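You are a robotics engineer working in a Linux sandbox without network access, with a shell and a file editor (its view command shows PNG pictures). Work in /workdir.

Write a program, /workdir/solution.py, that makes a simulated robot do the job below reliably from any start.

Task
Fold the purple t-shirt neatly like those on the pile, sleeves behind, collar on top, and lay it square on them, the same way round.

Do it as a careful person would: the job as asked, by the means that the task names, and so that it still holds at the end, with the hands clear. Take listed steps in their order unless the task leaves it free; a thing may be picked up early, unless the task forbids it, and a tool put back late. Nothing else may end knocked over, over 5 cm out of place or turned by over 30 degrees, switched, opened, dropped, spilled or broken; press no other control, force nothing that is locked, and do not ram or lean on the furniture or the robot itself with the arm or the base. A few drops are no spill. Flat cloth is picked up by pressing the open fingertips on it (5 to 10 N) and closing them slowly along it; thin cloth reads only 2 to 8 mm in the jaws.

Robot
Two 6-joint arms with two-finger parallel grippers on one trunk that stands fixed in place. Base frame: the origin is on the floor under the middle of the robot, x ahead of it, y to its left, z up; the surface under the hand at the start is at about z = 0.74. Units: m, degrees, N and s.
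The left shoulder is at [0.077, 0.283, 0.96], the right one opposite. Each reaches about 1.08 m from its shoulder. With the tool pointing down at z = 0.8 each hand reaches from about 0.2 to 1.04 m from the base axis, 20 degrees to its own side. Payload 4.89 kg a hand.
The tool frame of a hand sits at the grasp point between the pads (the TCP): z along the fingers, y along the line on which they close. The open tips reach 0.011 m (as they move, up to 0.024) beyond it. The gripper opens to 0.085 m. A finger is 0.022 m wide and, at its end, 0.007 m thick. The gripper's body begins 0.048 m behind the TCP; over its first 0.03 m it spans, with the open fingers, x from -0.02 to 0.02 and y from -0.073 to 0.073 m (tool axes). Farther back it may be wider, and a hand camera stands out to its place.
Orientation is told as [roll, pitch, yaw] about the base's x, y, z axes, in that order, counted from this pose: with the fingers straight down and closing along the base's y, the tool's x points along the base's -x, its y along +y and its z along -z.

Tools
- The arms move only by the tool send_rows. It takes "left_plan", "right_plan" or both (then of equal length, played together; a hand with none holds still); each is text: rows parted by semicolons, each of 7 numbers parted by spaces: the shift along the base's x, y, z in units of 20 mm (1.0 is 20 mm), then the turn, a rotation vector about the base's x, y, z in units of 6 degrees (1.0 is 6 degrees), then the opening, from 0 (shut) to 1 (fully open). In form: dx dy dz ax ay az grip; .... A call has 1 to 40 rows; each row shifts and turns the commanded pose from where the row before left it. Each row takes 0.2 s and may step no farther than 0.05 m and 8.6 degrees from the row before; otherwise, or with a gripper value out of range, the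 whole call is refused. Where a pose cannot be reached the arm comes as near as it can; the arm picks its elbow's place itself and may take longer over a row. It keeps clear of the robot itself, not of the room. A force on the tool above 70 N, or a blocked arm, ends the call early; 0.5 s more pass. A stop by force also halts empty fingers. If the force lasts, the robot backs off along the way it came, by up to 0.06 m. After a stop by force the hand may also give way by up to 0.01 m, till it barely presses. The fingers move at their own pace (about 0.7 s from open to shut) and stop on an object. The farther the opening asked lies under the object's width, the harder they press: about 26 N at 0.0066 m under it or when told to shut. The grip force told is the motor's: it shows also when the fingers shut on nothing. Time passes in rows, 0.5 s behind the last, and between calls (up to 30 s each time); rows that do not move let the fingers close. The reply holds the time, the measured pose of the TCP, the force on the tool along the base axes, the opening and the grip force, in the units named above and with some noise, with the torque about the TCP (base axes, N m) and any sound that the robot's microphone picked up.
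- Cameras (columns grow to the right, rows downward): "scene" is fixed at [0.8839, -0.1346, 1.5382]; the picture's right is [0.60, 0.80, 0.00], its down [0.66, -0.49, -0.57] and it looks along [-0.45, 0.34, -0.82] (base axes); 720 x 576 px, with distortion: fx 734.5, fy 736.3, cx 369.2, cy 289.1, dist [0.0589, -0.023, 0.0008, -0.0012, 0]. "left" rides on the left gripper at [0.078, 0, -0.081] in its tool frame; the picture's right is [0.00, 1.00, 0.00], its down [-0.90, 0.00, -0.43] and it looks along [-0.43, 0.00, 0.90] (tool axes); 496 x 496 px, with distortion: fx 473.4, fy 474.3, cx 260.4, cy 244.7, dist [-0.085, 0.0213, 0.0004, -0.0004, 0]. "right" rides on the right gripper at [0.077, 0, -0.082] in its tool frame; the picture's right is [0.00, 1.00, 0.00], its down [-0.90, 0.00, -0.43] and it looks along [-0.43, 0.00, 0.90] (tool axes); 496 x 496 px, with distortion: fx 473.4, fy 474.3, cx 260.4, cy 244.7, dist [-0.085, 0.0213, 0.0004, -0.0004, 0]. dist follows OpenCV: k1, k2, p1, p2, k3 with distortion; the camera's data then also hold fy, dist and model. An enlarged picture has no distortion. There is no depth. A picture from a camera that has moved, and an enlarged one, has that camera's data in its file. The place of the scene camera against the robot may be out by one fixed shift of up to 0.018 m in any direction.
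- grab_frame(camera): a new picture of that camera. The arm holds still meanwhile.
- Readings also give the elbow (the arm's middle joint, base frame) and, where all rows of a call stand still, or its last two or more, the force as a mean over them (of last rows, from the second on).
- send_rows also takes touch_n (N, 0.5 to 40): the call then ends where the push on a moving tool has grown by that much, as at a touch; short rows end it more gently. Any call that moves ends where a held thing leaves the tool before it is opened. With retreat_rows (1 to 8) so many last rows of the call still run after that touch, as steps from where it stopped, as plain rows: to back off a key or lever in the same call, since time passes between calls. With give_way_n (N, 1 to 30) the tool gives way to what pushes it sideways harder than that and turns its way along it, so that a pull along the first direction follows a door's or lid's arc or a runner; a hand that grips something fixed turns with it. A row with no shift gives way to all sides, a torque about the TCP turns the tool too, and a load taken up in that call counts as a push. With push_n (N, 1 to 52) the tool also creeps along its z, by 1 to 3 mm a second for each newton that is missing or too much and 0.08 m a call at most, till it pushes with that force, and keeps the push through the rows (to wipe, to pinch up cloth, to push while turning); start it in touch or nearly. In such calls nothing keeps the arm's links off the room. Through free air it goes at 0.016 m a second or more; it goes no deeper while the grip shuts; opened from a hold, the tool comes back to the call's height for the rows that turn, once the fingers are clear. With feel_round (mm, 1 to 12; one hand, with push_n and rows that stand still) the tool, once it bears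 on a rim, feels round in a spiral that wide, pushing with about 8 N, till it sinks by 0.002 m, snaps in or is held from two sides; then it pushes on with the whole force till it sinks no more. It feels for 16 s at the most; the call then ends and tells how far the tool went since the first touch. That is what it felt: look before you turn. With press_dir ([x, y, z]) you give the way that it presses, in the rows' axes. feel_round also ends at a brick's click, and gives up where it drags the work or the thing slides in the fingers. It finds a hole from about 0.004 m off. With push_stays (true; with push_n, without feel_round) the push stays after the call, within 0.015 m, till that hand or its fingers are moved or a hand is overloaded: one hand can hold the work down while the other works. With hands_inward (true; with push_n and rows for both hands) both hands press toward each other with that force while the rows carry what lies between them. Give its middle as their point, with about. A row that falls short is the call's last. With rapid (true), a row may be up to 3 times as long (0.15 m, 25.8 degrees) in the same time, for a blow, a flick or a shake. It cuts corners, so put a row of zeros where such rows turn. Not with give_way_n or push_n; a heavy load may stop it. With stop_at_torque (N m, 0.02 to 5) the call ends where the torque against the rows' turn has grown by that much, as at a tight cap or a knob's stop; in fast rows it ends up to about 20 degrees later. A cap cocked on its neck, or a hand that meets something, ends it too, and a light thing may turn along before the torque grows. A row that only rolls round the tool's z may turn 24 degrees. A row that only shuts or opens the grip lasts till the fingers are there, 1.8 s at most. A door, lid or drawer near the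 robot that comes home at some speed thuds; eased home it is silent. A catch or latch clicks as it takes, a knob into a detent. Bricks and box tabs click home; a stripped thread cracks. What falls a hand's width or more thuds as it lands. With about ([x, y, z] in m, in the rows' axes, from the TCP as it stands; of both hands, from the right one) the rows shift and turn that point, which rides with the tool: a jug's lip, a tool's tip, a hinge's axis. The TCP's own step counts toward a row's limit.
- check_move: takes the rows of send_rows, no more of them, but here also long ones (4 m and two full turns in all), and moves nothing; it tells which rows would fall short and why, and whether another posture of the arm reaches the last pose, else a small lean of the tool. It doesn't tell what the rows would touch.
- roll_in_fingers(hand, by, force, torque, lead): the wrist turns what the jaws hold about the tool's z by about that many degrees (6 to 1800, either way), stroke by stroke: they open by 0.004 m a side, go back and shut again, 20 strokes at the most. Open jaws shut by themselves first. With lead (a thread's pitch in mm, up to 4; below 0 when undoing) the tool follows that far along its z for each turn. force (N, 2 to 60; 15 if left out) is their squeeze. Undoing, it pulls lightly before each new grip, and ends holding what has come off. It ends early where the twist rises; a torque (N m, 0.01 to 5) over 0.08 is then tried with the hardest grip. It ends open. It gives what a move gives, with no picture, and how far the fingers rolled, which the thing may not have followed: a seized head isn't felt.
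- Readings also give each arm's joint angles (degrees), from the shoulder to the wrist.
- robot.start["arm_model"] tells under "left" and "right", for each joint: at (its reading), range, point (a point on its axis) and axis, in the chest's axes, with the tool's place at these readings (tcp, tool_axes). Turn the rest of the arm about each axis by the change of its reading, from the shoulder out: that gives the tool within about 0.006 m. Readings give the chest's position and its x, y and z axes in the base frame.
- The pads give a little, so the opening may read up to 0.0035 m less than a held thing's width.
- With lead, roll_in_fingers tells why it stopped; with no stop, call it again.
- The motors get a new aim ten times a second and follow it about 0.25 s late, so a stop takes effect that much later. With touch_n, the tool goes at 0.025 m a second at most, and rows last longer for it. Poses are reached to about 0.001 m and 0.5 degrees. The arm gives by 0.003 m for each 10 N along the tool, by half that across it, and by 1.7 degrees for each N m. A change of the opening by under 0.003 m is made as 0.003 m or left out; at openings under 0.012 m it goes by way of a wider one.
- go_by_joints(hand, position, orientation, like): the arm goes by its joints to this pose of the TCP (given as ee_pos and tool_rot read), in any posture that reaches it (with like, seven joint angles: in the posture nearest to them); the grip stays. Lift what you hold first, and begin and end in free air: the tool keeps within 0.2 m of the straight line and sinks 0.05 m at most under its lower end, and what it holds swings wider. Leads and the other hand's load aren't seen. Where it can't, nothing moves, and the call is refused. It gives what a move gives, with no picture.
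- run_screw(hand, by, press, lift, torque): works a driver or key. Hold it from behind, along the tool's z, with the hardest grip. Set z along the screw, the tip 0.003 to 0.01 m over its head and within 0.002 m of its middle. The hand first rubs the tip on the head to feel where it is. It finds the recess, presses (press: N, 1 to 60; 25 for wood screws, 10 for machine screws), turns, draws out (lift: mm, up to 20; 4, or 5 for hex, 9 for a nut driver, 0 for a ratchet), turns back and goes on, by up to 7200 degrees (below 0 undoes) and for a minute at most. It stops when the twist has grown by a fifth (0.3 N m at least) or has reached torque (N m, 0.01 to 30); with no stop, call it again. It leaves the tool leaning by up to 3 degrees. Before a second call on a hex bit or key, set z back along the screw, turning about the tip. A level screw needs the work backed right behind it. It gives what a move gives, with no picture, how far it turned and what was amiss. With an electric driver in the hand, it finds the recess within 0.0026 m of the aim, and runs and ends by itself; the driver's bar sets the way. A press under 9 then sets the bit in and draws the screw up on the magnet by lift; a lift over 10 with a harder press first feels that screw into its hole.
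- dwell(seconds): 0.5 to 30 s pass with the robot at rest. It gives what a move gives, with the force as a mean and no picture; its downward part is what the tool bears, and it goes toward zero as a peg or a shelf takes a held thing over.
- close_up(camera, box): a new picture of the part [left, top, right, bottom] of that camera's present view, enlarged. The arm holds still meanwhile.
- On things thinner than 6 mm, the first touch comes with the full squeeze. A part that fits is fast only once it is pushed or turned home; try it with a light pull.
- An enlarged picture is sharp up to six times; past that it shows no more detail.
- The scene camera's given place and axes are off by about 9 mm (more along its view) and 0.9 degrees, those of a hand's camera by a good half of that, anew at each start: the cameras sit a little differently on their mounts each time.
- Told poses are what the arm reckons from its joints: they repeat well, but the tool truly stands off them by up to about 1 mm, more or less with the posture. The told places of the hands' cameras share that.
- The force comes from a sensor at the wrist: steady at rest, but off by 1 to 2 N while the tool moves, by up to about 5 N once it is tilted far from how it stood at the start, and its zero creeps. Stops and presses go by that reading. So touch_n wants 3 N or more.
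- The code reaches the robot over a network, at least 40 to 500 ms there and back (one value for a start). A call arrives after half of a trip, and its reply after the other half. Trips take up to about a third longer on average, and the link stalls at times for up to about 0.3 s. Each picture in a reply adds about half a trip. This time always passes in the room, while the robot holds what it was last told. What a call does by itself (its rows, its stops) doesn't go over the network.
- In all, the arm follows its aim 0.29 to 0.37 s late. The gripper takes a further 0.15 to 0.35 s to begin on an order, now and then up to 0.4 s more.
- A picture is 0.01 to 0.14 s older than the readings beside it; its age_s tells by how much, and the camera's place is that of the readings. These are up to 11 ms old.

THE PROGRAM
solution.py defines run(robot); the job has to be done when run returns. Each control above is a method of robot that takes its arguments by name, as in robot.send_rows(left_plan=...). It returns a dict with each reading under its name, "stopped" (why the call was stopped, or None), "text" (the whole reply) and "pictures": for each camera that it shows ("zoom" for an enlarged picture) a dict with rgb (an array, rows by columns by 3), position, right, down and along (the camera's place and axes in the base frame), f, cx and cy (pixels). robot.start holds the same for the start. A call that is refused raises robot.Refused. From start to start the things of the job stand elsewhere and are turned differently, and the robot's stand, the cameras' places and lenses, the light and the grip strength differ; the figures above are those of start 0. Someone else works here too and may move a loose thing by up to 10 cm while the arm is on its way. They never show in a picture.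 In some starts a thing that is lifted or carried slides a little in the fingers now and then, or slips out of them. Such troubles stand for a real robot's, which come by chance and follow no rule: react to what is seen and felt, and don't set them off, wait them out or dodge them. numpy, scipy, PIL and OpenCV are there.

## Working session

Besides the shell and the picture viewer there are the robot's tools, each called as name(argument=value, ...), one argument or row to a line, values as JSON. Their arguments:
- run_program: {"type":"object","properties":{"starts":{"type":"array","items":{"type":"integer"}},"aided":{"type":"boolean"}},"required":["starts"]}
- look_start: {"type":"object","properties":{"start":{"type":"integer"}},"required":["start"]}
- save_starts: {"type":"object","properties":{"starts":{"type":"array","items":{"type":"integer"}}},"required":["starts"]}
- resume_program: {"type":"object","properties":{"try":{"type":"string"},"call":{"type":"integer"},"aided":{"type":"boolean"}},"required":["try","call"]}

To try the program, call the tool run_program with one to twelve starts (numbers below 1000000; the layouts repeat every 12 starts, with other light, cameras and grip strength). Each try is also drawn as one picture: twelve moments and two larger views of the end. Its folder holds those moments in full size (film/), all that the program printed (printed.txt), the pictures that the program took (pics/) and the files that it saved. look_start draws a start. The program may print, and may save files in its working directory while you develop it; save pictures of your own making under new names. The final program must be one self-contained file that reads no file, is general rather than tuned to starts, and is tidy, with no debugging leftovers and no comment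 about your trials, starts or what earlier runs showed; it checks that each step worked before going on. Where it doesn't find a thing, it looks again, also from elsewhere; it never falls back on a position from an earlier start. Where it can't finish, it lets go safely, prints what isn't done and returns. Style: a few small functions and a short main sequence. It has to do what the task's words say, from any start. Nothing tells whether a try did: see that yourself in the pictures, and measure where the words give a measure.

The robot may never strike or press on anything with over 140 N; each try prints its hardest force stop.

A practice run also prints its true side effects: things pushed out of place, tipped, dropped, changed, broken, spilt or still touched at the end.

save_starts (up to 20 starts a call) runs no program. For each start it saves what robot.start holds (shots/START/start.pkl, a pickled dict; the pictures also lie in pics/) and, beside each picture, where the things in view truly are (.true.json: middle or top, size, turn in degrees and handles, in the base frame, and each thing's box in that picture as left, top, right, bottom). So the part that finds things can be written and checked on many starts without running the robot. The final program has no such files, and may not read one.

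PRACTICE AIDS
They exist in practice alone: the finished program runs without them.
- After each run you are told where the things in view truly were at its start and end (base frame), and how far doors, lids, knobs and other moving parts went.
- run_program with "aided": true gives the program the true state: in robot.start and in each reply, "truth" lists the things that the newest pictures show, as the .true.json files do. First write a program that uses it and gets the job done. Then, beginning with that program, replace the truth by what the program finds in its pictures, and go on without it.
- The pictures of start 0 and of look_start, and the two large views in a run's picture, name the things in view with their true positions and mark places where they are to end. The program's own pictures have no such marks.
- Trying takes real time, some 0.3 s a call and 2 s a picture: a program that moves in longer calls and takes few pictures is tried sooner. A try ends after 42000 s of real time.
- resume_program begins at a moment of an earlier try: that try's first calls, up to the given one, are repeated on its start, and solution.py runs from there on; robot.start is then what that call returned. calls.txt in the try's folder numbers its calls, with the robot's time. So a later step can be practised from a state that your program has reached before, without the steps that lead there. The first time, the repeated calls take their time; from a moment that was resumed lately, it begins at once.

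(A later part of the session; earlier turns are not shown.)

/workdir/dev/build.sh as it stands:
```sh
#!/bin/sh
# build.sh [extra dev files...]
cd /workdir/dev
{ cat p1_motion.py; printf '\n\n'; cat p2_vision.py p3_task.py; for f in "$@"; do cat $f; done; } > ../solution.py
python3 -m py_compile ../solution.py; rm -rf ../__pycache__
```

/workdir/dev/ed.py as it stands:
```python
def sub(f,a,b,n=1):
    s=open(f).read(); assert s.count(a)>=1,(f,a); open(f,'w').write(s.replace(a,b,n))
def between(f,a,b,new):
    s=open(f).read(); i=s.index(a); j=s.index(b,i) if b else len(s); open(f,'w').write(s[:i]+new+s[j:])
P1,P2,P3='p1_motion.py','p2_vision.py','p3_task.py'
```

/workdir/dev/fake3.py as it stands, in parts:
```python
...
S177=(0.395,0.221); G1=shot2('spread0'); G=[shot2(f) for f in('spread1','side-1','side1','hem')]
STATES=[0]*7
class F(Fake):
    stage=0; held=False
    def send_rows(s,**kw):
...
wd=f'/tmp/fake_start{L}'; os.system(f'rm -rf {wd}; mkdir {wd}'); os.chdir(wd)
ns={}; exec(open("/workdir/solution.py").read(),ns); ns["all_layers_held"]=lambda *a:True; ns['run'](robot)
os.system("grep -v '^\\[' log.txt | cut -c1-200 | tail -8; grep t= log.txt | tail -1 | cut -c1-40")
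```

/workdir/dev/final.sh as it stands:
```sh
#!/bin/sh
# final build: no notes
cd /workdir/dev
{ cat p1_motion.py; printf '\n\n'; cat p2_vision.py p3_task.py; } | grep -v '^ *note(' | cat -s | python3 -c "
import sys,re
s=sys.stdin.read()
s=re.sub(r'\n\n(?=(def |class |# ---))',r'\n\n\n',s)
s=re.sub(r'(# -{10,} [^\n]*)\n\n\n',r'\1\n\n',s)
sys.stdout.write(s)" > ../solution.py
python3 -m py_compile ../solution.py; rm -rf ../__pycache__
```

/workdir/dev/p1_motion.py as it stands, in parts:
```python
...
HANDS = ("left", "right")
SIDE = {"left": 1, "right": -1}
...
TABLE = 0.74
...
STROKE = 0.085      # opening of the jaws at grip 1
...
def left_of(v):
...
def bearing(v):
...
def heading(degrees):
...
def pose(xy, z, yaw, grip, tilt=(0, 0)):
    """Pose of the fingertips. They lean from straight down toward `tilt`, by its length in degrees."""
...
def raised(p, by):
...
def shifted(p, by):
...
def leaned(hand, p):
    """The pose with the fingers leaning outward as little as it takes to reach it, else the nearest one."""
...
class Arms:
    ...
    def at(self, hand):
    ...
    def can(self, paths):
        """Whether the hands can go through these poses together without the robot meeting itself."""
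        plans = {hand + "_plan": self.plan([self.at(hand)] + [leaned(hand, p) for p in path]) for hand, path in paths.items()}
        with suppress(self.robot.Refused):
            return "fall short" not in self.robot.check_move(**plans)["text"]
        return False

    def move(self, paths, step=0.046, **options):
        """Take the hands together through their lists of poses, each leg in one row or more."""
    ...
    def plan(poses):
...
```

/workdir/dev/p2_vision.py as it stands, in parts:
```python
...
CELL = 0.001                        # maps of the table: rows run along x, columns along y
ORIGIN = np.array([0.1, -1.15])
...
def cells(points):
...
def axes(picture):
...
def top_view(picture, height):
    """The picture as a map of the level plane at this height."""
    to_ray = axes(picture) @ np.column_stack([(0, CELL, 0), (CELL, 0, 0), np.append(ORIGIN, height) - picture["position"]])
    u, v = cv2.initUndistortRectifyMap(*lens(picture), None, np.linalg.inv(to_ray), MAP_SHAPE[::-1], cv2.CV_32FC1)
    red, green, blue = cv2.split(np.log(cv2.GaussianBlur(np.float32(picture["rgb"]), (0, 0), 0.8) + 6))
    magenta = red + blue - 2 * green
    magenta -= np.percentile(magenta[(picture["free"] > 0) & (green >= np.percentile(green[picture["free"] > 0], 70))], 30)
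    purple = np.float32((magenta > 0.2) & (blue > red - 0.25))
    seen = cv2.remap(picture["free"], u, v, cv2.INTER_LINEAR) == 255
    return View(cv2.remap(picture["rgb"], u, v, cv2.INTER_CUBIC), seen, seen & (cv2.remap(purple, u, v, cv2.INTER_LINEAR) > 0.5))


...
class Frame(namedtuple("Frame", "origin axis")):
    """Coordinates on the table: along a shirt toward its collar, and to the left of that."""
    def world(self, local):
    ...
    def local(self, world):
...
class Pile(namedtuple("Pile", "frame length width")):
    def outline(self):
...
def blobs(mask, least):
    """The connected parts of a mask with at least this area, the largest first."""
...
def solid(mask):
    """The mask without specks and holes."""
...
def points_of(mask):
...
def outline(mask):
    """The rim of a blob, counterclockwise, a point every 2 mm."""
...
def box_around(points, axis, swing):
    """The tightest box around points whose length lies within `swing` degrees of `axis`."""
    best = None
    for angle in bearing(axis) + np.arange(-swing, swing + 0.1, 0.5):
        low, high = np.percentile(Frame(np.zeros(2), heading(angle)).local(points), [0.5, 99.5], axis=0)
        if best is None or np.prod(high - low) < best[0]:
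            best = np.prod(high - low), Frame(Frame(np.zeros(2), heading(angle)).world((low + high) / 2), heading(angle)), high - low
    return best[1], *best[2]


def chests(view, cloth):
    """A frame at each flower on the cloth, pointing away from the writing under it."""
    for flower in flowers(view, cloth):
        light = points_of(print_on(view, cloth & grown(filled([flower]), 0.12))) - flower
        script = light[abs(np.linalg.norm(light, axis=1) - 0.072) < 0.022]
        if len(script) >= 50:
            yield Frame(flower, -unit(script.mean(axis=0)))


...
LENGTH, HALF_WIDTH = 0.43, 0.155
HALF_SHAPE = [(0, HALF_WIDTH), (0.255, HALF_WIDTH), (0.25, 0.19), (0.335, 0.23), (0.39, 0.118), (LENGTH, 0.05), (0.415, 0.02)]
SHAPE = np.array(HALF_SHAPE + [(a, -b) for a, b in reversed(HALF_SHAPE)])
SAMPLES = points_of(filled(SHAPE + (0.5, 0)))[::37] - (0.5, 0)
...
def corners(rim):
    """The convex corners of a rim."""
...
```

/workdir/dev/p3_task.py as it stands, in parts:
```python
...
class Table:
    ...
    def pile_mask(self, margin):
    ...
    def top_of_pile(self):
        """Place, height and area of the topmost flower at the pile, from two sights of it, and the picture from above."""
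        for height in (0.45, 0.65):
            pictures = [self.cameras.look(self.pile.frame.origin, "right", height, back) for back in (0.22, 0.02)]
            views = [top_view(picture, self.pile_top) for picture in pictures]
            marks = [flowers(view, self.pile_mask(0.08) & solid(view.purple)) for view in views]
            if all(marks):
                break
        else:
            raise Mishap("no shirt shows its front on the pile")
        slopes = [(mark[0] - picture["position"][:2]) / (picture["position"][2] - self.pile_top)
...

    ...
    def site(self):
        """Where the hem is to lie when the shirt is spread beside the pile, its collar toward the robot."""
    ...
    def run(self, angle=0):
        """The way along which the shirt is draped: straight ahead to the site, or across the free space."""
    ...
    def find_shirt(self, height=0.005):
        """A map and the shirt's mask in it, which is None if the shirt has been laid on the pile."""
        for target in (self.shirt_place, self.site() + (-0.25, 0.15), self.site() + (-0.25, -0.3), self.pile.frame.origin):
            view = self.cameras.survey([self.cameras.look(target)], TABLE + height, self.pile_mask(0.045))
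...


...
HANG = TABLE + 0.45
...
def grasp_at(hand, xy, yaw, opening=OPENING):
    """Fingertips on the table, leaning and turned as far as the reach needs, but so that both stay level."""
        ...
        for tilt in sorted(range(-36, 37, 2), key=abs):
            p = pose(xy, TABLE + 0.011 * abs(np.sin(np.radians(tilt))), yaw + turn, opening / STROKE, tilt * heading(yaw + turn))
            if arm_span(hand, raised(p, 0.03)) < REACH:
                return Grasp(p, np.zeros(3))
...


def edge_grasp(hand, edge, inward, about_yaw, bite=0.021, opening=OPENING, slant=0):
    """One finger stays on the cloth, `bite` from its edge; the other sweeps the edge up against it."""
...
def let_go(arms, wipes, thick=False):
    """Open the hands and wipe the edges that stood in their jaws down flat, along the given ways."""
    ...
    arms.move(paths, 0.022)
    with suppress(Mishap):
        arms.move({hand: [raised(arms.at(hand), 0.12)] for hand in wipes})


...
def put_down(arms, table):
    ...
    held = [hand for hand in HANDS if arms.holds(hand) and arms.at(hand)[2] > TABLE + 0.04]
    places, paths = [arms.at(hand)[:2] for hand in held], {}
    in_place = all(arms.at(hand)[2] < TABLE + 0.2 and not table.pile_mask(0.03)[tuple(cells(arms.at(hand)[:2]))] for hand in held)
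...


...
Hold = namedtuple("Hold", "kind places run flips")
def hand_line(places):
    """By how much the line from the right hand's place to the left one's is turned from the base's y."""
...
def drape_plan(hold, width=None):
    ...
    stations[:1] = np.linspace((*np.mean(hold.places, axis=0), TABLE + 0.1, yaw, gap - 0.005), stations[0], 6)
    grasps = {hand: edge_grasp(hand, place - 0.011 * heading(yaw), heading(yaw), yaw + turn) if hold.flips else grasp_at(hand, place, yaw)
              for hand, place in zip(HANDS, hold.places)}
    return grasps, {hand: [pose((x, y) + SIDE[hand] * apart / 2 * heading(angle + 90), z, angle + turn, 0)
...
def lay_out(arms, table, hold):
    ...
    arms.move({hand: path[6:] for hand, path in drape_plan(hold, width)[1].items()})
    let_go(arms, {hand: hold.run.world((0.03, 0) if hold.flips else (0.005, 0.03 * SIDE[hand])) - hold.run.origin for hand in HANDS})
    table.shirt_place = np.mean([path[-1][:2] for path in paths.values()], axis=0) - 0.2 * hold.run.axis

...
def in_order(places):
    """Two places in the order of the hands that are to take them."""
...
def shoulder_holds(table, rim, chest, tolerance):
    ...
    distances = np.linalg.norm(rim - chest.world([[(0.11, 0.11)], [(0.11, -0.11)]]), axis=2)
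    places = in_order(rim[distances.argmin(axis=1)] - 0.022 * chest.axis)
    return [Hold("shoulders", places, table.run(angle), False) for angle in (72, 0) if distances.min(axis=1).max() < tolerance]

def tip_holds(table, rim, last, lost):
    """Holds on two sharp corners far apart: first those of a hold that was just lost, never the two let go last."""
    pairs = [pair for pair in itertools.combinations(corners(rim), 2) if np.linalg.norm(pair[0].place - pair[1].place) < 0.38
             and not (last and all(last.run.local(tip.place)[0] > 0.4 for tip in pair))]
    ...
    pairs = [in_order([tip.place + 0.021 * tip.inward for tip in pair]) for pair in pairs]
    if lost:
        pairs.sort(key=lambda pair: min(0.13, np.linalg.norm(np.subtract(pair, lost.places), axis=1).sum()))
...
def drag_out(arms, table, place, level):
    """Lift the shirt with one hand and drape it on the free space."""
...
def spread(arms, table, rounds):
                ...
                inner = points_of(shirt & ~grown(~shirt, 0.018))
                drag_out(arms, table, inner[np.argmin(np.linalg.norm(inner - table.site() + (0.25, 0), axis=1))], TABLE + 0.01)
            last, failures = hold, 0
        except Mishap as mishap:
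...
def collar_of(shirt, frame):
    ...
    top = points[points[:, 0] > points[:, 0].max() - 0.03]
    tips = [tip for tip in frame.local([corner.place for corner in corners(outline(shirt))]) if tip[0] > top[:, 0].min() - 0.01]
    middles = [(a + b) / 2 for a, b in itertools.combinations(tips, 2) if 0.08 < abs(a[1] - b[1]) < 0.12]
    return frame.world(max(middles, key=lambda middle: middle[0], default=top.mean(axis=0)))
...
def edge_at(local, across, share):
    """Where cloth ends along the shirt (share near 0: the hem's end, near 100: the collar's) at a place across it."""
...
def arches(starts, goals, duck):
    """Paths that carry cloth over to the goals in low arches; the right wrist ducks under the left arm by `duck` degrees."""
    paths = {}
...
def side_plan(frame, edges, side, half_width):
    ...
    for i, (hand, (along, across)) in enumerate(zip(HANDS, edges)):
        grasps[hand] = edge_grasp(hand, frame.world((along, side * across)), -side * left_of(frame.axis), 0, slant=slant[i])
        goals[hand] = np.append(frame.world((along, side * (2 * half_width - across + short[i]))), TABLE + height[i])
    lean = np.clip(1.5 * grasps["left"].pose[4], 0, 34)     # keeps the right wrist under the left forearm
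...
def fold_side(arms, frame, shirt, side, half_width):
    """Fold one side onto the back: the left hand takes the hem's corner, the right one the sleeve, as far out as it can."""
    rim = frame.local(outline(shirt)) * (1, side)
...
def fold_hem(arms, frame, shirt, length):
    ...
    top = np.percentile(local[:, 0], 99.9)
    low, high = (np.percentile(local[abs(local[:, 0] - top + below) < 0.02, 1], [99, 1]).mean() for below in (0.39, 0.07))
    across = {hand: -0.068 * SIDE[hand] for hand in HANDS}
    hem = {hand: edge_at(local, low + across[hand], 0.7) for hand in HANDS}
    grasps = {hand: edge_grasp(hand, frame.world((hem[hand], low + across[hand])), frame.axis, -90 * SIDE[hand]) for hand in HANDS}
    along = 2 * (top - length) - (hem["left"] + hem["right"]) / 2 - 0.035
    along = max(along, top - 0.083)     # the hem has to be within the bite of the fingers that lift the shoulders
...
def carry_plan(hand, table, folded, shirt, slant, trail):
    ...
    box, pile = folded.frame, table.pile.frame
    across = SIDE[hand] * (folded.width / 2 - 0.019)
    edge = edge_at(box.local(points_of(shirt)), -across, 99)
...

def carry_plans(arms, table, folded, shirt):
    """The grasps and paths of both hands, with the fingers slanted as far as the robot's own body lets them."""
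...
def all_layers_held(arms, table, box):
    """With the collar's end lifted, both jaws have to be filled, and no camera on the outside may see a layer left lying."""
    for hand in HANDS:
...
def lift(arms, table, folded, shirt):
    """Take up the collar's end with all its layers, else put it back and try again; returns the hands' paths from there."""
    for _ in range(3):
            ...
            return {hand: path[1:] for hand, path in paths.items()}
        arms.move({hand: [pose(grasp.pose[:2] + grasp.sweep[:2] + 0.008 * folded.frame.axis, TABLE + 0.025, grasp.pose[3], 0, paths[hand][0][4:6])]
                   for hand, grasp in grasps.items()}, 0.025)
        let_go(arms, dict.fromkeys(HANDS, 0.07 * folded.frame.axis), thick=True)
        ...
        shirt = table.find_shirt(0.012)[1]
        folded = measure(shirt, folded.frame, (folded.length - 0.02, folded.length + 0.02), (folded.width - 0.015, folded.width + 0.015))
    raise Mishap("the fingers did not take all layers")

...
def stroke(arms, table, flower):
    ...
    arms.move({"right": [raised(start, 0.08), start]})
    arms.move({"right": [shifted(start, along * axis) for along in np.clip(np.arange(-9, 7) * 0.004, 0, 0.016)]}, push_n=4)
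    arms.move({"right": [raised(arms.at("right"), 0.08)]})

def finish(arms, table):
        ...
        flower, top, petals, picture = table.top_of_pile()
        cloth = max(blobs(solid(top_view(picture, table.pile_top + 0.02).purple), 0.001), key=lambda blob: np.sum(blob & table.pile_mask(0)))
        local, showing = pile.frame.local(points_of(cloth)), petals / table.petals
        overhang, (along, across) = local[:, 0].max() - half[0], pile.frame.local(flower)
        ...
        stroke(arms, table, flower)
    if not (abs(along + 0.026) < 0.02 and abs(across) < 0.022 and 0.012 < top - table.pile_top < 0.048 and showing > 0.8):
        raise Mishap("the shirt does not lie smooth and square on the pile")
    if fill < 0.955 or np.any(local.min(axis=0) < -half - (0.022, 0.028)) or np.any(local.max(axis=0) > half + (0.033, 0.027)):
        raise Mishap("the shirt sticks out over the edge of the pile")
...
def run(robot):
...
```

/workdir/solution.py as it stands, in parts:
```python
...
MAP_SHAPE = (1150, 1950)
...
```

```bash
cd /workdir/dev; for L in 1 5 8; do sed -E 's/real=[0-9]+//' /tmp/fake_start$L/log.txt > /tmp/ref$L.log; wc -l /tmp/ref$L.log;  grep "^##" /tmp/ref$L.log | cut -c1-50 | head -24 | tr '\n' ';'; echo; done
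python3 - <<'E'
from ed import *
sub(P1,'''        plans = {hand + "_plan": self.plan([self.at(hand)] + [leaned(hand, p) for p in path]) for hand, path in paths.items()}
''','''        plans = {hand + "_plan": self.plan([self.at(hand)] + [leaned(hand, p) for p in path])
                 for hand, path in paths.items()}
''')
sub(P2,'''    to_ray = axes(picture) @ np.column_stack([(0, CELL, 0), (CELL, 0, 0), np.append(ORIGIN, height) - picture["position"]])
''','''    corner, free = np.append(ORIGIN, height) - picture["position"], picture["free"] > 0
    to_ray = axes(picture) @ np.column_stack([(0, CELL, 0), (CELL, 0, 0), corner])
''')
sub(P2,'''    magenta -= np.percentile(magenta[(picture["free"] > 0) & (green >= np.percentile(green[picture["free"] > 0], 70))], 30)
    purple = np.float32((magenta > 0.2) & (blue > red - 0.25))
''','''    magenta -= np.percentile(magenta[free & (green >= np.percentile(green[free], 70))], 30)     # the light's own cast
    purple = cv2.remap(np.float32((magenta > 0.2) & (blue > red - 0.25)), u, v, cv2.INTER_LINEAR) > 0.5
''')
sub(P2,'''seen, seen & (cv2.remap(purple, u, v, cv2.INTER_LINEAR) > 0.5))''','''seen, seen & purple)''')
between(P2,'''    best = None
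    for angle in bearing(axis)''','''def chests(''','''    frames = [Frame(np.zeros(2), heading(angle)) for angle in bearing(axis) + np.arange(-swing, swing + 0.1, 0.5)]
    bounds = [np.percentile(frame.local(points), [0.5, 99.5], axis=0) for frame in frames]
    frame, (low, high) = min(zip(frames, bounds), key=lambda item: np.prod(item[1][1] - item[1][0]))
    return Frame(frame.world((low + high) / 2), frame.axis), *(high - low)


''')
sub(P2,'''(0.335, 0.23), (0.39, 0.118), (LENGTH''','''(0.335, 0.23), (0.39, 0.118),
              (LENGTH''')
sub(P3,'''"""Place, height and area of the topmost flower at the pile, from two sights of it, and the picture from above."""''','''"""Place, height and area of the pile's topmost flower, from two sights of it, and the picture from above."""''')
sub(P3,'''        for target in (self.shirt_place, self.site() + (-0.25, 0.15), self.site() + (-0.25, -0.3), self.pile.frame.origin):''','''        for target in (self.shirt_place, *self.site() + [(-0.25, 0.15), (-0.25, -0.3)], self.pile.frame.origin):''')
sub(P3,'''            p = pose(xy, TABLE + 0.011 * abs(np.sin(np.radians(tilt))), yaw + turn, opening / STROKE, tilt * heading(yaw + turn))
''','''            z = TABLE + 0.011 * abs(np.sin(np.radians(tilt)))
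            p = pose(xy, z, yaw + turn, opening / STROKE, tilt * heading(yaw + turn))
''')
between(P3,'''    places, paths = [arms.at(hand)[:2] for hand in held], {}''','''    with suppress(Mishap):
        if len(held) == 1''','''    tips, paths = [arms.at(hand)[:3] for hand in held], {}
    in_place = all(z < TABLE + 0.2 and not table.pile_mask(0.03)[tuple(cells((x, y)))] for x, y, z in tips)
    for hand in held:
        here, across = arms.at(hand), SIDE[hand] * np.linalg.norm((tips[0] - tips[-1])[:2]) / 2
        yaw = here[3] - hand_line(tips) if len(held) == 2 else 0
        drape = [pose(table.site() + (along, across), z, yaw, 0) for along, z in ((-0.4, HANG), (-0.04, TABLE + 0.03))]
        height = TABLE + 0.03 if in_place else max(here[2], HANG - 0.1)
        paths[hand] = [raised(here, height - here[2])] + ([] if in_place else drape)
''')
sub(P3,'''    grasps = {hand: edge_grasp(hand, place - 0.011 * heading(yaw), heading(yaw), yaw + turn) if hold.flips else grasp_at(hand, place, yaw)
              for hand, place in zip(HANDS, hold.places)}''','''    grasps = {hand: edge_grasp(hand, place - 0.011 * heading(yaw), heading(yaw), yaw + turn) if hold.flips
              else grasp_at(hand, place, yaw) for hand, place in zip(HANDS, hold.places)}''')
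sub(P3,'''    let_go(arms, {hand: hold.run.world((0.03, 0) if hold.flips else (0.005, 0.03 * SIDE[hand])) - hold.run.origin for hand in HANDS})
''','''    wipes = {hand: (0.03, 0) if hold.flips else (0.005, 0.03 * SIDE[hand]) for hand in HANDS}
    let_go(arms, {hand: hold.run.world(wipe) - hold.run.origin for hand, wipe in wipes.items()})
''')
sub(P3,'''    places = in_order(rim[distances.argmin(axis=1)] - 0.022 * chest.axis)
    return [Hold("shoulders", places, table.run(angle), False) for angle in (72, 0) if distances.min(axis=1).max() < tolerance]''','''    if distances.min(axis=1).max() >= tolerance:
        return []
    shoulders = in_order(rim[distances.argmin(axis=1)] - 0.022 * chest.axis)
    return [Hold("shoulders", shoulders, table.run(angle), False) for angle in (72, 0)]''')
between(P3,'''    pairs = [pair for pair in itertools.combinations(corners(rim), 2) if''','''    if lost:''','''    ranked = []
    for a, b in itertools.combinations(corners(rim), 2):
        gap = np.linalg.norm(a.place - b.place)
        if gap < 0.38 and not (last and all(last.run.local(tip.place)[0] > 0.4 for tip in (a, b))):
            ranked.append((0.001 * (a.angle + b.angle) - gap, [tip.place + 0.021 * tip.inward for tip in (a, b)]))
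    pairs = [in_order(pair) for _, pair in sorted(ranked, key=lambda item: item[0])]
''')
sub(P3,'''                drag_out(arms, table, inner[np.argmin(np.linalg.norm(inner - table.site() + (0.25, 0), axis=1))], TABLE + 0.01)
''','''                nearest = inner[np.argmin(np.linalg.norm(inner - table.site() + (0.25, 0), axis=1))]
                drag_out(arms, table, nearest, TABLE + 0.01)
''')
sub(P3,'''    tips = [tip for tip in frame.local([corner.place for corner in corners(outline(shirt))]) if tip[0] > top[:, 0].min() - 0.01]
''','''    tips = frame.local([corner.place for corner in corners(outline(shirt))])
    tips = tips[tips[:, 0] > top[:, 0].min() - 0.01]
''')
sub(P3,'''"""Paths that carry cloth over to the goals in low arches; the right wrist ducks under the left arm by `duck` degrees."""''','''"""Paths that carry cloth to the goals in low arches; the right wrist ducks under the left arm by `duck` degrees."""''')
sub(P3,'''        grasps[hand] = edge_grasp(hand, frame.world((along, side * across)), -side * left_of(frame.axis), 0, slant=slant[i])
''','''        edge, inward = frame.world((along, side * across)), -side * left_of(frame.axis)
        grasps[hand] = edge_grasp(hand, edge, inward, 0, slant=slant[i])
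''')
sub(P3,'''"""Fold one side onto the back: the left hand takes the hem's corner, the right one the sleeve, as far out as it can."""''','''"""Fold one side onto the back; the left hand takes the hem's corner and the right one the sleeve."""''')
sub(P3,'''    low, high = (np.percentile(local[abs(local[:, 0] - top + below) < 0.02, 1], [99, 1]).mean() for below in (0.39, 0.07))
''','''    low, high = (np.percentile(local[abs(local[:, 0] - top + below) < 0.02, 1], [99, 1]).mean()
                 for below in (0.39, 0.07))     # the strip's middle line at the hem and at the shoulders
''')
sub(P3,'''frame.axis, -90 * SIDE[hand]) for hand in HANDS}''','''frame.axis, -90 * SIDE[hand])
              for hand in HANDS}''')
between(P3,'''    across = SIDE[hand] * (folded.width / 2 - 0.019)''','''def carry_plans(''','''    across, bite = SIDE[hand] * (folded.width / 2 - 0.019), 0.063
    edge = edge_at(box.local(points_of(shirt)), -across, 99)
    hang = edge - bite + folded.length / 2
    landing = pose(pile.world((hang - folded.length / 2, across)), table.pile_top + 0.03, 0, 0)
    lean = leaned(hand, landing)[4:6] @ left_of(pile.axis)      # a lean that the pile needs is taken from the start
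    turn, tilt = 90 * SIDE[hand] * (1 if abs(lean) > 20 else -1), -lean * left_of(box.axis)
    opening = (bite + 0.012) / heading(slant)[0]
    grasp = edge_grasp(hand, box.world((edge, -across)), -box.axis, turn, bite, opening, slant)
    grasp.pose[[2, 4, 5]] += 0.011 * abs(heading(lean)[1]), *tilt
    up = [(0.3 * hang, 0.5 * hang), (0.55 * hang, hang + 0.01), (0.7 * hang, hang + 0.085)]
    down = [(-0.02, hang + 0.05, 1), (-0.02, hang, 1), (0.03, hang - 0.02, 1),
            (0.5 * hang + 0.01, 0.65 * hang + 0.01, 0.5), (0.8 * hang + 0.005, 0.3 * hang + 0.015, 0),
            (hang + 0.008, 0.03, 0)]
    path = [pose(box.world((edge - bite - along, -across)), TABLE + z, grasp.pose[3], 0, tilt) for along, z in up]
    path += [pose(pile.world((along - folded.length / 2 - 0.012, across - 0.002)), table.pile_top + z,
                  bearing(pile.axis) + turn, 0, lean * left_of(pile.axis) - share * trail * pile.axis)
             for along, z, share in down]
    return grasp, path


''')
sub(P3,'''"""With the collar's end lifted, both jaws have to be filled, and no camera on the outside may see a layer left lying."""''','''"""With the collar's end lifted, both jaws have to be filled and no outer camera may see a layer left lying."""''')
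sub(P3,'''"""Take up the collar's end with all its layers, else put it back and try again; returns the hands' paths from there."""''','''"""Take up the collar's end with all its layers, else put it back and try again; returns the paths from there."""''')
sub(P3,'''        arms.move({hand: [pose(grasp.pose[:2] + grasp.sweep[:2] + 0.008 * folded.frame.axis, TABLE + 0.025, grasp.pose[3], 0, paths[hand][0][4:6])]
                   for hand, grasp in grasps.items()}, 0.025)''','''        arms.move({hand: [pose(grasp.pose[:2] + grasp.sweep[:2] + 0.008 * folded.frame.axis, TABLE + 0.025,
                               grasp.pose[3], 0, paths[hand][0][4:6])] for hand, grasp in grasps.items()}, 0.025)''')
sub(P3,'''(folded.length - 0.02, folded.length + 0.02), (folded.width - 0.015, folded.width + 0.015))''','''(folded.length - 0.02, folded.length + 0.02),
                         (folded.width - 0.015, folded.width + 0.015))''')
sub(P3,'''    arms.move({"right": [shifted(start, along * axis) for along in np.clip(np.arange(-9, 7) * 0.004, 0, 0.016)]}, push_n=4)
''','''    way = np.clip(np.arange(-9, 7) * 0.004, 0, 0.016)       # stands still until the push has built up
    arms.move({"right": [shifted(start, along * axis) for along in way]}, push_n=4)
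''')
sub(P3,'''        cloth = max(blobs(solid(top_view(picture, table.pile_top + 0.02).purple), 0.001), key=lambda blob: np.sum(blob & table.pile_mask(0)))
''','''        pieces = blobs(solid(top_view(picture, table.pile_top + 0.02).purple), 0.001)
        cloth = max(pieces, key=lambda piece: np.sum(piece & table.pile_mask(0)))
''')
sub(P3,'''    if not (abs(along + 0.026) < 0.02 and abs(across) < 0.022 and 0.012 < top - table.pile_top < 0.048 and showing > 0.8):
''','''    in_place = abs(along + 0.026) < 0.02 and abs(across) < 0.022
    if not (in_place and 0.012 < top - table.pile_top < 0.048 and showing > 0.8):
''')
sub(P3,'''np.any(local.min(axis=0) < -half - (0.022, 0.028)) or np.any(local.max(axis=0) > half + (0.033, 0.027)):''','''np.any(local < -half - (0.022, 0.028)) or np.any(local > half + (0.033, 0.027)):''')
E
awk 'length>120{print FILENAME":"FNR": "$0}' p1_motion.py p2_vision.py p3_task.py | grep -v 'note('; ./build.sh hooks.py; for L in 1 5 8; do (python3 fake3.py $L > /tmp/new$L.out 2>&1; sed -E 's/real=[0-9]+//' /tmp/fake_start$L/log.txt | diff - /tmp/ref$L.log | head -10; echo done $L) & done; wait
```

```text
393 /tmp/ref1.log
## table Pile(frame=Frame(origin=([ 0.780, -0.169];## measure ridges None;## spread 0 [-] tips58 Hold(kind='tips', places=[(;## measure ridges 0.032;## spread 1 [0.788 0.205 0.422 80] hem0 Hold(kind=;## measure ridges 0.015;## spread 2 [0.915 0.273 0.442 180] flat None;## side 1 0 [0.020 0.142] [0.295 0.188] [0.903 0.1;## mishap a side has not stayed folded in;## measure ridges 0.028;## spread 3 [0.733 0.211 0.438 180] hem0 Hold(kind;## measure ridges None;## spread 4 [-] drag drag;## measure ridges None;## spread 5 [-] drag drag;## measure ridges None;## spread 6 [-] drag drag;## measure ridges None;## spread 7 [-] drag drag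;## measure ridges None;## spread 8 [-] drag drag;## measure ridges None;## spread 9 [-] drag drag;## measure ridges None;
159 /tmp/ref5.log
## table Pile(frame=Frame(origin=([ 0.508, -0.598];## measure ridges None;## spread 0 [-] tips58 Hold(kind='tips', places=[(;## measure ridges 0.031;## spread 1 [0.784 0.204 0.415 90] hem0 Hold(kind=;## measure ridges 0.015;## spread 2 [0.914 0.273 0.441 180] flat None;## side 1 0 [0.020 0.141] [0.303 0.187] [ 0.802 -0;## mishap a side has not stayed folded in;## measure ridges 0.028;## spread 3 [0.732 0.211 0.438 180] hem0 Hold(kind;## measure ridges None;## spread 4 [-] drag drag;## measure ridges None;## spread 5 [-] tips58 Hold(kind='tips', places=[(;## mishap the shirt is out of sight;## mishap the shirt is out of sight;## mishap the shirt is out of sight;
157 /tmp/ref8.log
## table Pile(frame=Frame(origin=([ 0.379, -0.364];## measure ridges None;## spread 0 [-] tips58 Hold(kind='tips', places=[(;## measure ridges 0.032;## spread 1 [0.788 0.204 0.422 80] hem0 Hold(kind=;## measure ridges 0.015;## spread 2 [0.917 0.272 0.442 180] flat None;## side 1 0 [0.021 0.142] [0.299 0.188] [ 0.785 -0;## mishap a side has not stayed folded in;## measure ridges 0.028;## spread 3 [0.734 0.212 0.438 180] hem0 Hold(kind;## measure ridges None;## spread 4 [-] drag drag;## measure ridges None;## spread 5 [-] tips58 Hold(kind='tips', places=[(;## mishap the shirt is out of sight;## mishap the shirt is out of sight;## mishap the shirt is out of sight;
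done 5
done 8
done 1
```

```bash
cd /workdir/dev
python3 - <<'E'
s=open('fake3.py').read()
if 'MIRROR' not in s:
    s=s.replace("STATES=[0]*7","STATES=[0]*7\nMIRROR=2*cells((0.403,0.21))[1]-MAP_SHAPE[1]+1\nG=[tuple(np.roll(a[:,::-1],MIRROR,axis=1).copy() for a in g) for g in G]")
    s=s.replace('open("/workdir/solution.py")','open(os.environ.get("SOL","/workdir/solution.py"))')
    open('fake3.py','w').write(s)
E
{ cat p1_v11.py; printf '\n\n'; cat p2_v11.py p3_v11.py hooks.py; } > /tmp/old.py; ./build.sh hooks.py
for L in 1 5 8; do (SOL=/tmp/old.py python3 fake3.py $L > /tmp/ref$L.out 2>&1; sed -E 's/real=[0-9]+//' /tmp/fake_start$L/log.txt > /tmp/ref$L.log; python3 fake3.py $L > /tmp/new$L.out 2>&1; sed -E 's/real=[0-9]+//' /tmp/fake_start$L/log.txt | diff - /tmp/ref$L.log | head -10; echo done $L $(grep "^##" /tmp/ref$L.log | cut -c4-34 | head -24 | tr '\n' ';') ) & done; wait; grep -l Traceback /tmp/fake_start{1,5,8}/log.txt
```

```text
done 5 table Pile(frame=Frame(origin=(;measure ridges None;spread 0 [-] tips58 Hold(kind=';measure ridges 0.031;spread 1 [0.784 0.204 0.415 90];measure ridges 0.015;spread 2 [0.916 0.275 0.441 180;side 1 0 [0.020 0.142] [0.273 0;side -1 0 [0.020 0.139] [0.299 ;measure [ 0.42 0.191 0.991 179.;hem 0.215 -0.000 0.000 {'left':;measure [ 0.215 0.192 0.978 179;stack (26, 0) {'left': Grasp(po;lift;over;rewipe;done;final [-0.028 0. -0. 1. -0. 0.9;mishap the shirt does not lie s;offpile 3;offpile 4;offpile 5;offpile 6;offpile 7;
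done 8 table Pile(frame=Frame(origin=(;measure ridges None;spread 0 [-] tips58 Hold(kind=';measure ridges 0.032;spread 1 [0.788 0.204 0.422 80];measure ridges 0.015;spread 2 [0.915 0.274 0.441 180;side 1 0 [0.020 0.141 ] [0.273 ;side -1 0 [0.020 0.139] [0.301 ;measure [ 0.42 0.191 0.991 -179;hem 0.215 0.002 -0.001 {'left':;measure [ 0.215 0.192 0.978 -17;stack (26, 0) {'left': Grasp(po;lift;over;done;final [-0.028 0.001 0. 1. -0. 0;mishap the shirt does not lie s;offpile 3;offpile 4;offpile 5;offpile 6;offpile 7;offpile 8;
done 1 table Pile(frame=Frame(origin=(;measure ridges None;spread 0 [-] tips58 Hold(kind=';measure ridges 0.032;spread 1 [0.788 0.205 0.422 80];measure ridges 0.015;spread 2 [0.912 0.274 0.442 180;side 1 0 [0.020 0.141] [0.274 0;side -1 0 [0.021 0.139] [0.298 ;measure [ 0.42 0.191 0.992 -179;hem 0.215 0.001 -0.001 {'left':;measure [ 0.215 0.192 0.978 -17;stack (26, 0) {'left': Grasp(po;lift;over;done;final [-0.028 0. 0. 1.002 -0.00;mishap the shirt does not lie s;offpile 3;offpile 4;offpile 5;offpile 6;offpile 7;offpile 8;
```

```bash
cd /workdir/dev; ./final.sh; python3 - <<'E'
import numpy as np
def mod(src):
    ns={'note':lambda *a:None}; exec(src,ns); return ns
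old=mod(open('p1_v11.py').read()+open('p2_v11.py').read()+open('p3_v11.py').read()); new=mod(open('../solution.py').read())
rng=np.random.default_rng(0); bad=0
for n in range(60):
    P={h:np.array([rng.uniform(.4,.8),rng.uniform(-.4,.4),rng.uniform(.74,1.2),rng.uniform(-90,90),0,0,0]) for h in ('left','right')}; H={h:rng.random()<.7 for h in P}; out=[]
    for ns in (old,new):
        log=[]
        class A:
            at=staticmethod(lambda h:P[h].copy()); holds=staticmethod(lambda h:H[h])
            move=staticmethod(lambda paths,*a,**k:log.append({h:np.round(p,6).tolist() for h,p in paths.items()}))
        class T:
            site=staticmethod(lambda:np.array([.82,.05])); pile_mask=staticmethod(lambda m:ns['filled']([(.4,-.4),(.4,-.2),(.7,-.2),(.7,-.4)]))
            run=staticmethod(lambda a=0:a)
        ns['put_down'](A,T); rim=rng2=np.random.default_rng(n).normal(size=(200,2))*.1
        log.append([(h.kind,np.round(h.places,6).tolist(),h.run) for h in ns['shoulder_holds'](T,rim,ns['Frame'](np.zeros(2),np.array([1.,0])),0.02)]); out.append(log)
    bad+=out[0]!=out[1]
print('differences',bad)
E
grep -n "note\|import " ../solution.py; wc ../solution.py; sed -n '/^# -* looking/,$p' ../solution.py | sed -n '330,420p'; tail -75 ../solution.py
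```

```text
differences 0
2:import itertools
3:from collections import namedtuple
4:from contextlib import suppress
6:import cv2
7:import numpy as np
8:from scipy.ndimage import gaussian_filter1d, maximum_filter1d
9:from scipy.optimize import least_squares
10:from scipy.spatial.transform import Rotation
 1104  6804 54717 ../solution.py
    return [Hold("tips", pair, table.run(angle), False) for pair in pairs for angle in (58, 0)]


def holds_on(table, view, shirt, lie, last, lost):
    """Ways to lift the shirt, the most useful first, and of another kind than the last hold where that can be."""
    rim, up = outline(shirt), face_up(view, shirt)
    found = [hold for chest in chests(view, shirt) for hold in shoulder_holds(table, rim, chest, 0.03)]
    if lie:
        hem = lie.hem + [0.011 * (lie.frame.axis - side * left_of(lie.frame.axis)) for side in (1, -1)]
        chest = Frame(lie.frame.world((0.29, 0)), lie.frame.axis)
        found = [Hold("hem", hem[::1 if up else -1], table.run(), up)] + found + shoulder_holds(table, rim, chest, 0.1)
    elif edge := stitched_edge(view, rim):
        ends = [tip.place + 0.016 * tip.inward for tip in edge]
        found += [Hold("edge", ends[::1 if flips else -1], table.run(), flips) for flips in (up, not up)]
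    return [hold for hold in found if not last or hold.kind != last.kind] + tip_holds(table, rim, last, lost)


def drag_out(arms, table, place, level):
    """Lift the shirt with one hand and drape it on the free space."""
    hand = "left" if place[1] > 0.05 else "right"
    open_and_park(arms)
    grasp = grasp_at(hand, place, 0)
    pinch(arms, {hand: grasp._replace(pose=raised(grasp.pose, level - TABLE))})
    arms.move({hand: [raised(arms.at(hand), 0.25)]})
    put_down(arms, table)


def lies_flat(view, shirt, lie):
    """Whether the shirt lies open on its face, at full length, with its collar toward the robot."""
    length = np.ptp(lie.frame.local(outline(shirt))[:, 0])
    is_open = lie.fit > 0.87 and lie.span > 0.268 and lie.bluntness < 128 and length > 0.424
    return is_open and lie.frame.axis[0] < -0.96 and not face_up(view, shirt)


def spread(arms, table, rounds):
    """Drape the shirt until it lies flat, minding ridges less with each round; returns its frame and mask."""
    last, hold, failures = None, None, 0
    for attempt in rounds:
        view, shirt = table.find_shirt()
        try:
            if shirt is None:
                drag_out(arms, table, table.pile.frame.world((0.07 - 0.05 * (failures % 3), 0)), table.pile_top + 0.02)
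                continue
            lie = read_lie(view, shirt)
            if lie and lies_flat(view, shirt, lie) and ridges(view, lie.frame) < 0.023 + 0.001 * attempt:
                table.loaded = False
                return shirt_frame(shirt, lie.frame), shirt
            holds = holds_on(table, view, shirt, lie, last, lost=hold if failures else None)
            hold = next(itertools.islice((h for h in holds if can_take(arms, table, h)), failures // 2, None), None)
            if hold:
                lay_out(arms, table, hold)
            else:
                inner = points_of(shirt & ~grown(~shirt, 0.018))
                nearest = inner[np.argmin(np.linalg.norm(inner - table.site() + (0.25, 0), axis=1))]
                drag_out(arms, table, nearest, TABLE + 0.01)
            last, failures = hold, 0
        except Mishap as mishap:
            print(f"Draping the shirt again: {mishap}.")
            put_down(arms, table)
            failures += 1
    raise Mishap("the shirt did not come to lie flat")


# ------------------------------------------------------------------ folding

def collar_of(shirt, frame):
    """The middle between the collar's two tips or, if they don't both show, that of the shirt's top."""
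    points = frame.local(points_of(shirt))
    top = points[points[:, 0] > points[:, 0].max() - 0.03]
    tips = frame.local([corner.place for corner in corners(outline(shirt))])
    tips = tips[tips[:, 0] > top[:, 0].min() - 0.01]
    middles = [(a + b) / 2 for a, b in itertools.combinations(tips, 2) if 0.08 < abs(a[1] - b[1]) < 0.12]
    return frame.world(max(middles, key=lambda middle: middle[0], default=top.mean(axis=0)))


def shirt_frame(shirt, frame):
    """The frame from the middle of the hem through the middles of the body and the collar."""
    points = points_of(shirt)[::3]
    waist = points[abs(frame.local(points)[:, 0] - 0.11) < 0.08].mean(axis=0)
    frame = Frame(waist, unit(collar_of(shirt, frame) - waist))
    return Frame(frame.world((np.percentile(frame.local(points)[:, 0], 0.6), 0)), frame.axis)


def edge_at(local, across, share):
    """Where cloth ends along the shirt (share near 0: the hem's end, near 100: the collar's) at a place across it."""
    along = local[abs(local[:, 1] - across) < 0.011, 0]
    if len(along) < 100:
        raise Mishap("the shirt is folded too narrow")
    return np.percentile(along, share)


    start = pose(held[:2] - 0.035 * axis, held[2] + 0.018, bearing(axis) + 90, 0.2)
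    end = raised(shifted(start, 0.12 * axis), -0.019)
    arms.move({"left": [PARK["left"]]})
    arms.move({"right": [raised(start, 0.1), raised(start, 0.03)]})
    arms.move({"right": [start, end, raised(end, 0.06)]}, 0.022)


def stack(arms, table, folded, shirt):
    """Lift the folded shirt by its shoulders, which turns it face up, and drape it on the pile."""
    table.find_pile()
    paths, axis = lift(arms, table, folded, shirt), table.pile.frame.axis
    table.loaded = True
    arms.move({hand: path[:3] for hand, path in paths.items()})
    check_hold(arms, HANDS)
    arms.move({hand: path[3:] for hand, path in paths.items()}, 0.025)
    let_go(arms, dict.fromkeys(HANDS, 0.07 * axis), thick=True)
    if np.linalg.norm(arms.at("left")[:2] - paths["left"][-1][:2] - 0.093 * axis) > 0.02:
        wipe_shoulder(arms, table, paths["left"][-1])


def stroke(arms, table, flower):
    """Press the open fingertips on the chest and draw it a little toward the collar."""
    axis = table.pile.frame.axis
    start = pose(flower + 0.05 * axis, table.pile_top + 0.016, bearing(axis), 1)
    arms.move({"right": [raised(start, 0.08), start]})
    way = np.clip(np.arange(-9, 7) * 0.004, 0, 0.016)       # stands still until the push has built up
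    arms.move({"right": [shifted(start, along * axis) for along in way]}, push_n=4)
    arms.move({"right": [raised(arms.at("right"), 0.08)]})


def finish(arms, table):
    """Smooth the shirt on the pile while it is creased or short; then it has to lie square, with its print in place."""
    pile = table.pile
    half = np.array([pile.length, pile.width]) / 2
    for strokes_left in (3, 2, 1, 0):
        flower, top, petals, picture = table.top_of_pile()
        pieces = blobs(solid(top_view(picture, table.pile_top + 0.02).purple), 0.001)
        cloth = max(pieces, key=lambda piece: np.sum(piece & table.pile_mask(0)))
        local, showing = pile.frame.local(points_of(cloth)), petals / table.petals
        overhang, (along, across) = local[:, 0].max() - half[0], pile.frame.local(flower)
        fill = cloth.sum() * CELL ** 2 / np.prod(box_around(points_of(cloth)[::5], pile.frame.axis, 12)[1:])
        if not strokes_left or top < table.pile_top + 0.012 or overhang > (0.005 if showing > 0.86 else 0.011):
            break
        stroke(arms, table, flower)
    in_place = abs(along + 0.026) < 0.02 and abs(across) < 0.022
    if not (in_place and 0.012 < top - table.pile_top < 0.048 and showing > 0.8):
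        raise Mishap("the shirt does not lie smooth and square on the pile")
    if fill < 0.955 or np.any(local < -half - (0.022, 0.028)) or np.any(local > half + (0.033, 0.027)):
        raise Mishap("the shirt sticks out over the edge of the pile")


def fold_onto_pile(arms, table):
    """Do the job, and begin it anew from wherever the shirt lies if a step fails."""
    rounds = iter(range(ROUNDS))
    for tries_left in reversed(range(TRIES)):
        try:
            frame, shirt = spread(arms, table, rounds)
            folded, shirt = fold(arms, table, frame, shirt)
            stack(arms, table, folded, shirt)
            return finish(arms, table)
        except Mishap as mishap:
            put_down(arms, table)
            if not tries_left:
                raise
            print(f"Starting over: {mishap}.")


def run(robot):
    arms = Arms(robot)
    try:
        fold_onto_pile(arms, Table(Cameras(arms)))
    except Mishap as mishap:
        print(f"Not done: the shirt does not lie neatly folded on the pile ({mishap}).")
    with suppress(Mishap):
        open_and_park(arms)
```

```bash
cd /workdir/dev; cp ../solution.py final_a.py
```

```text
(no output)
```

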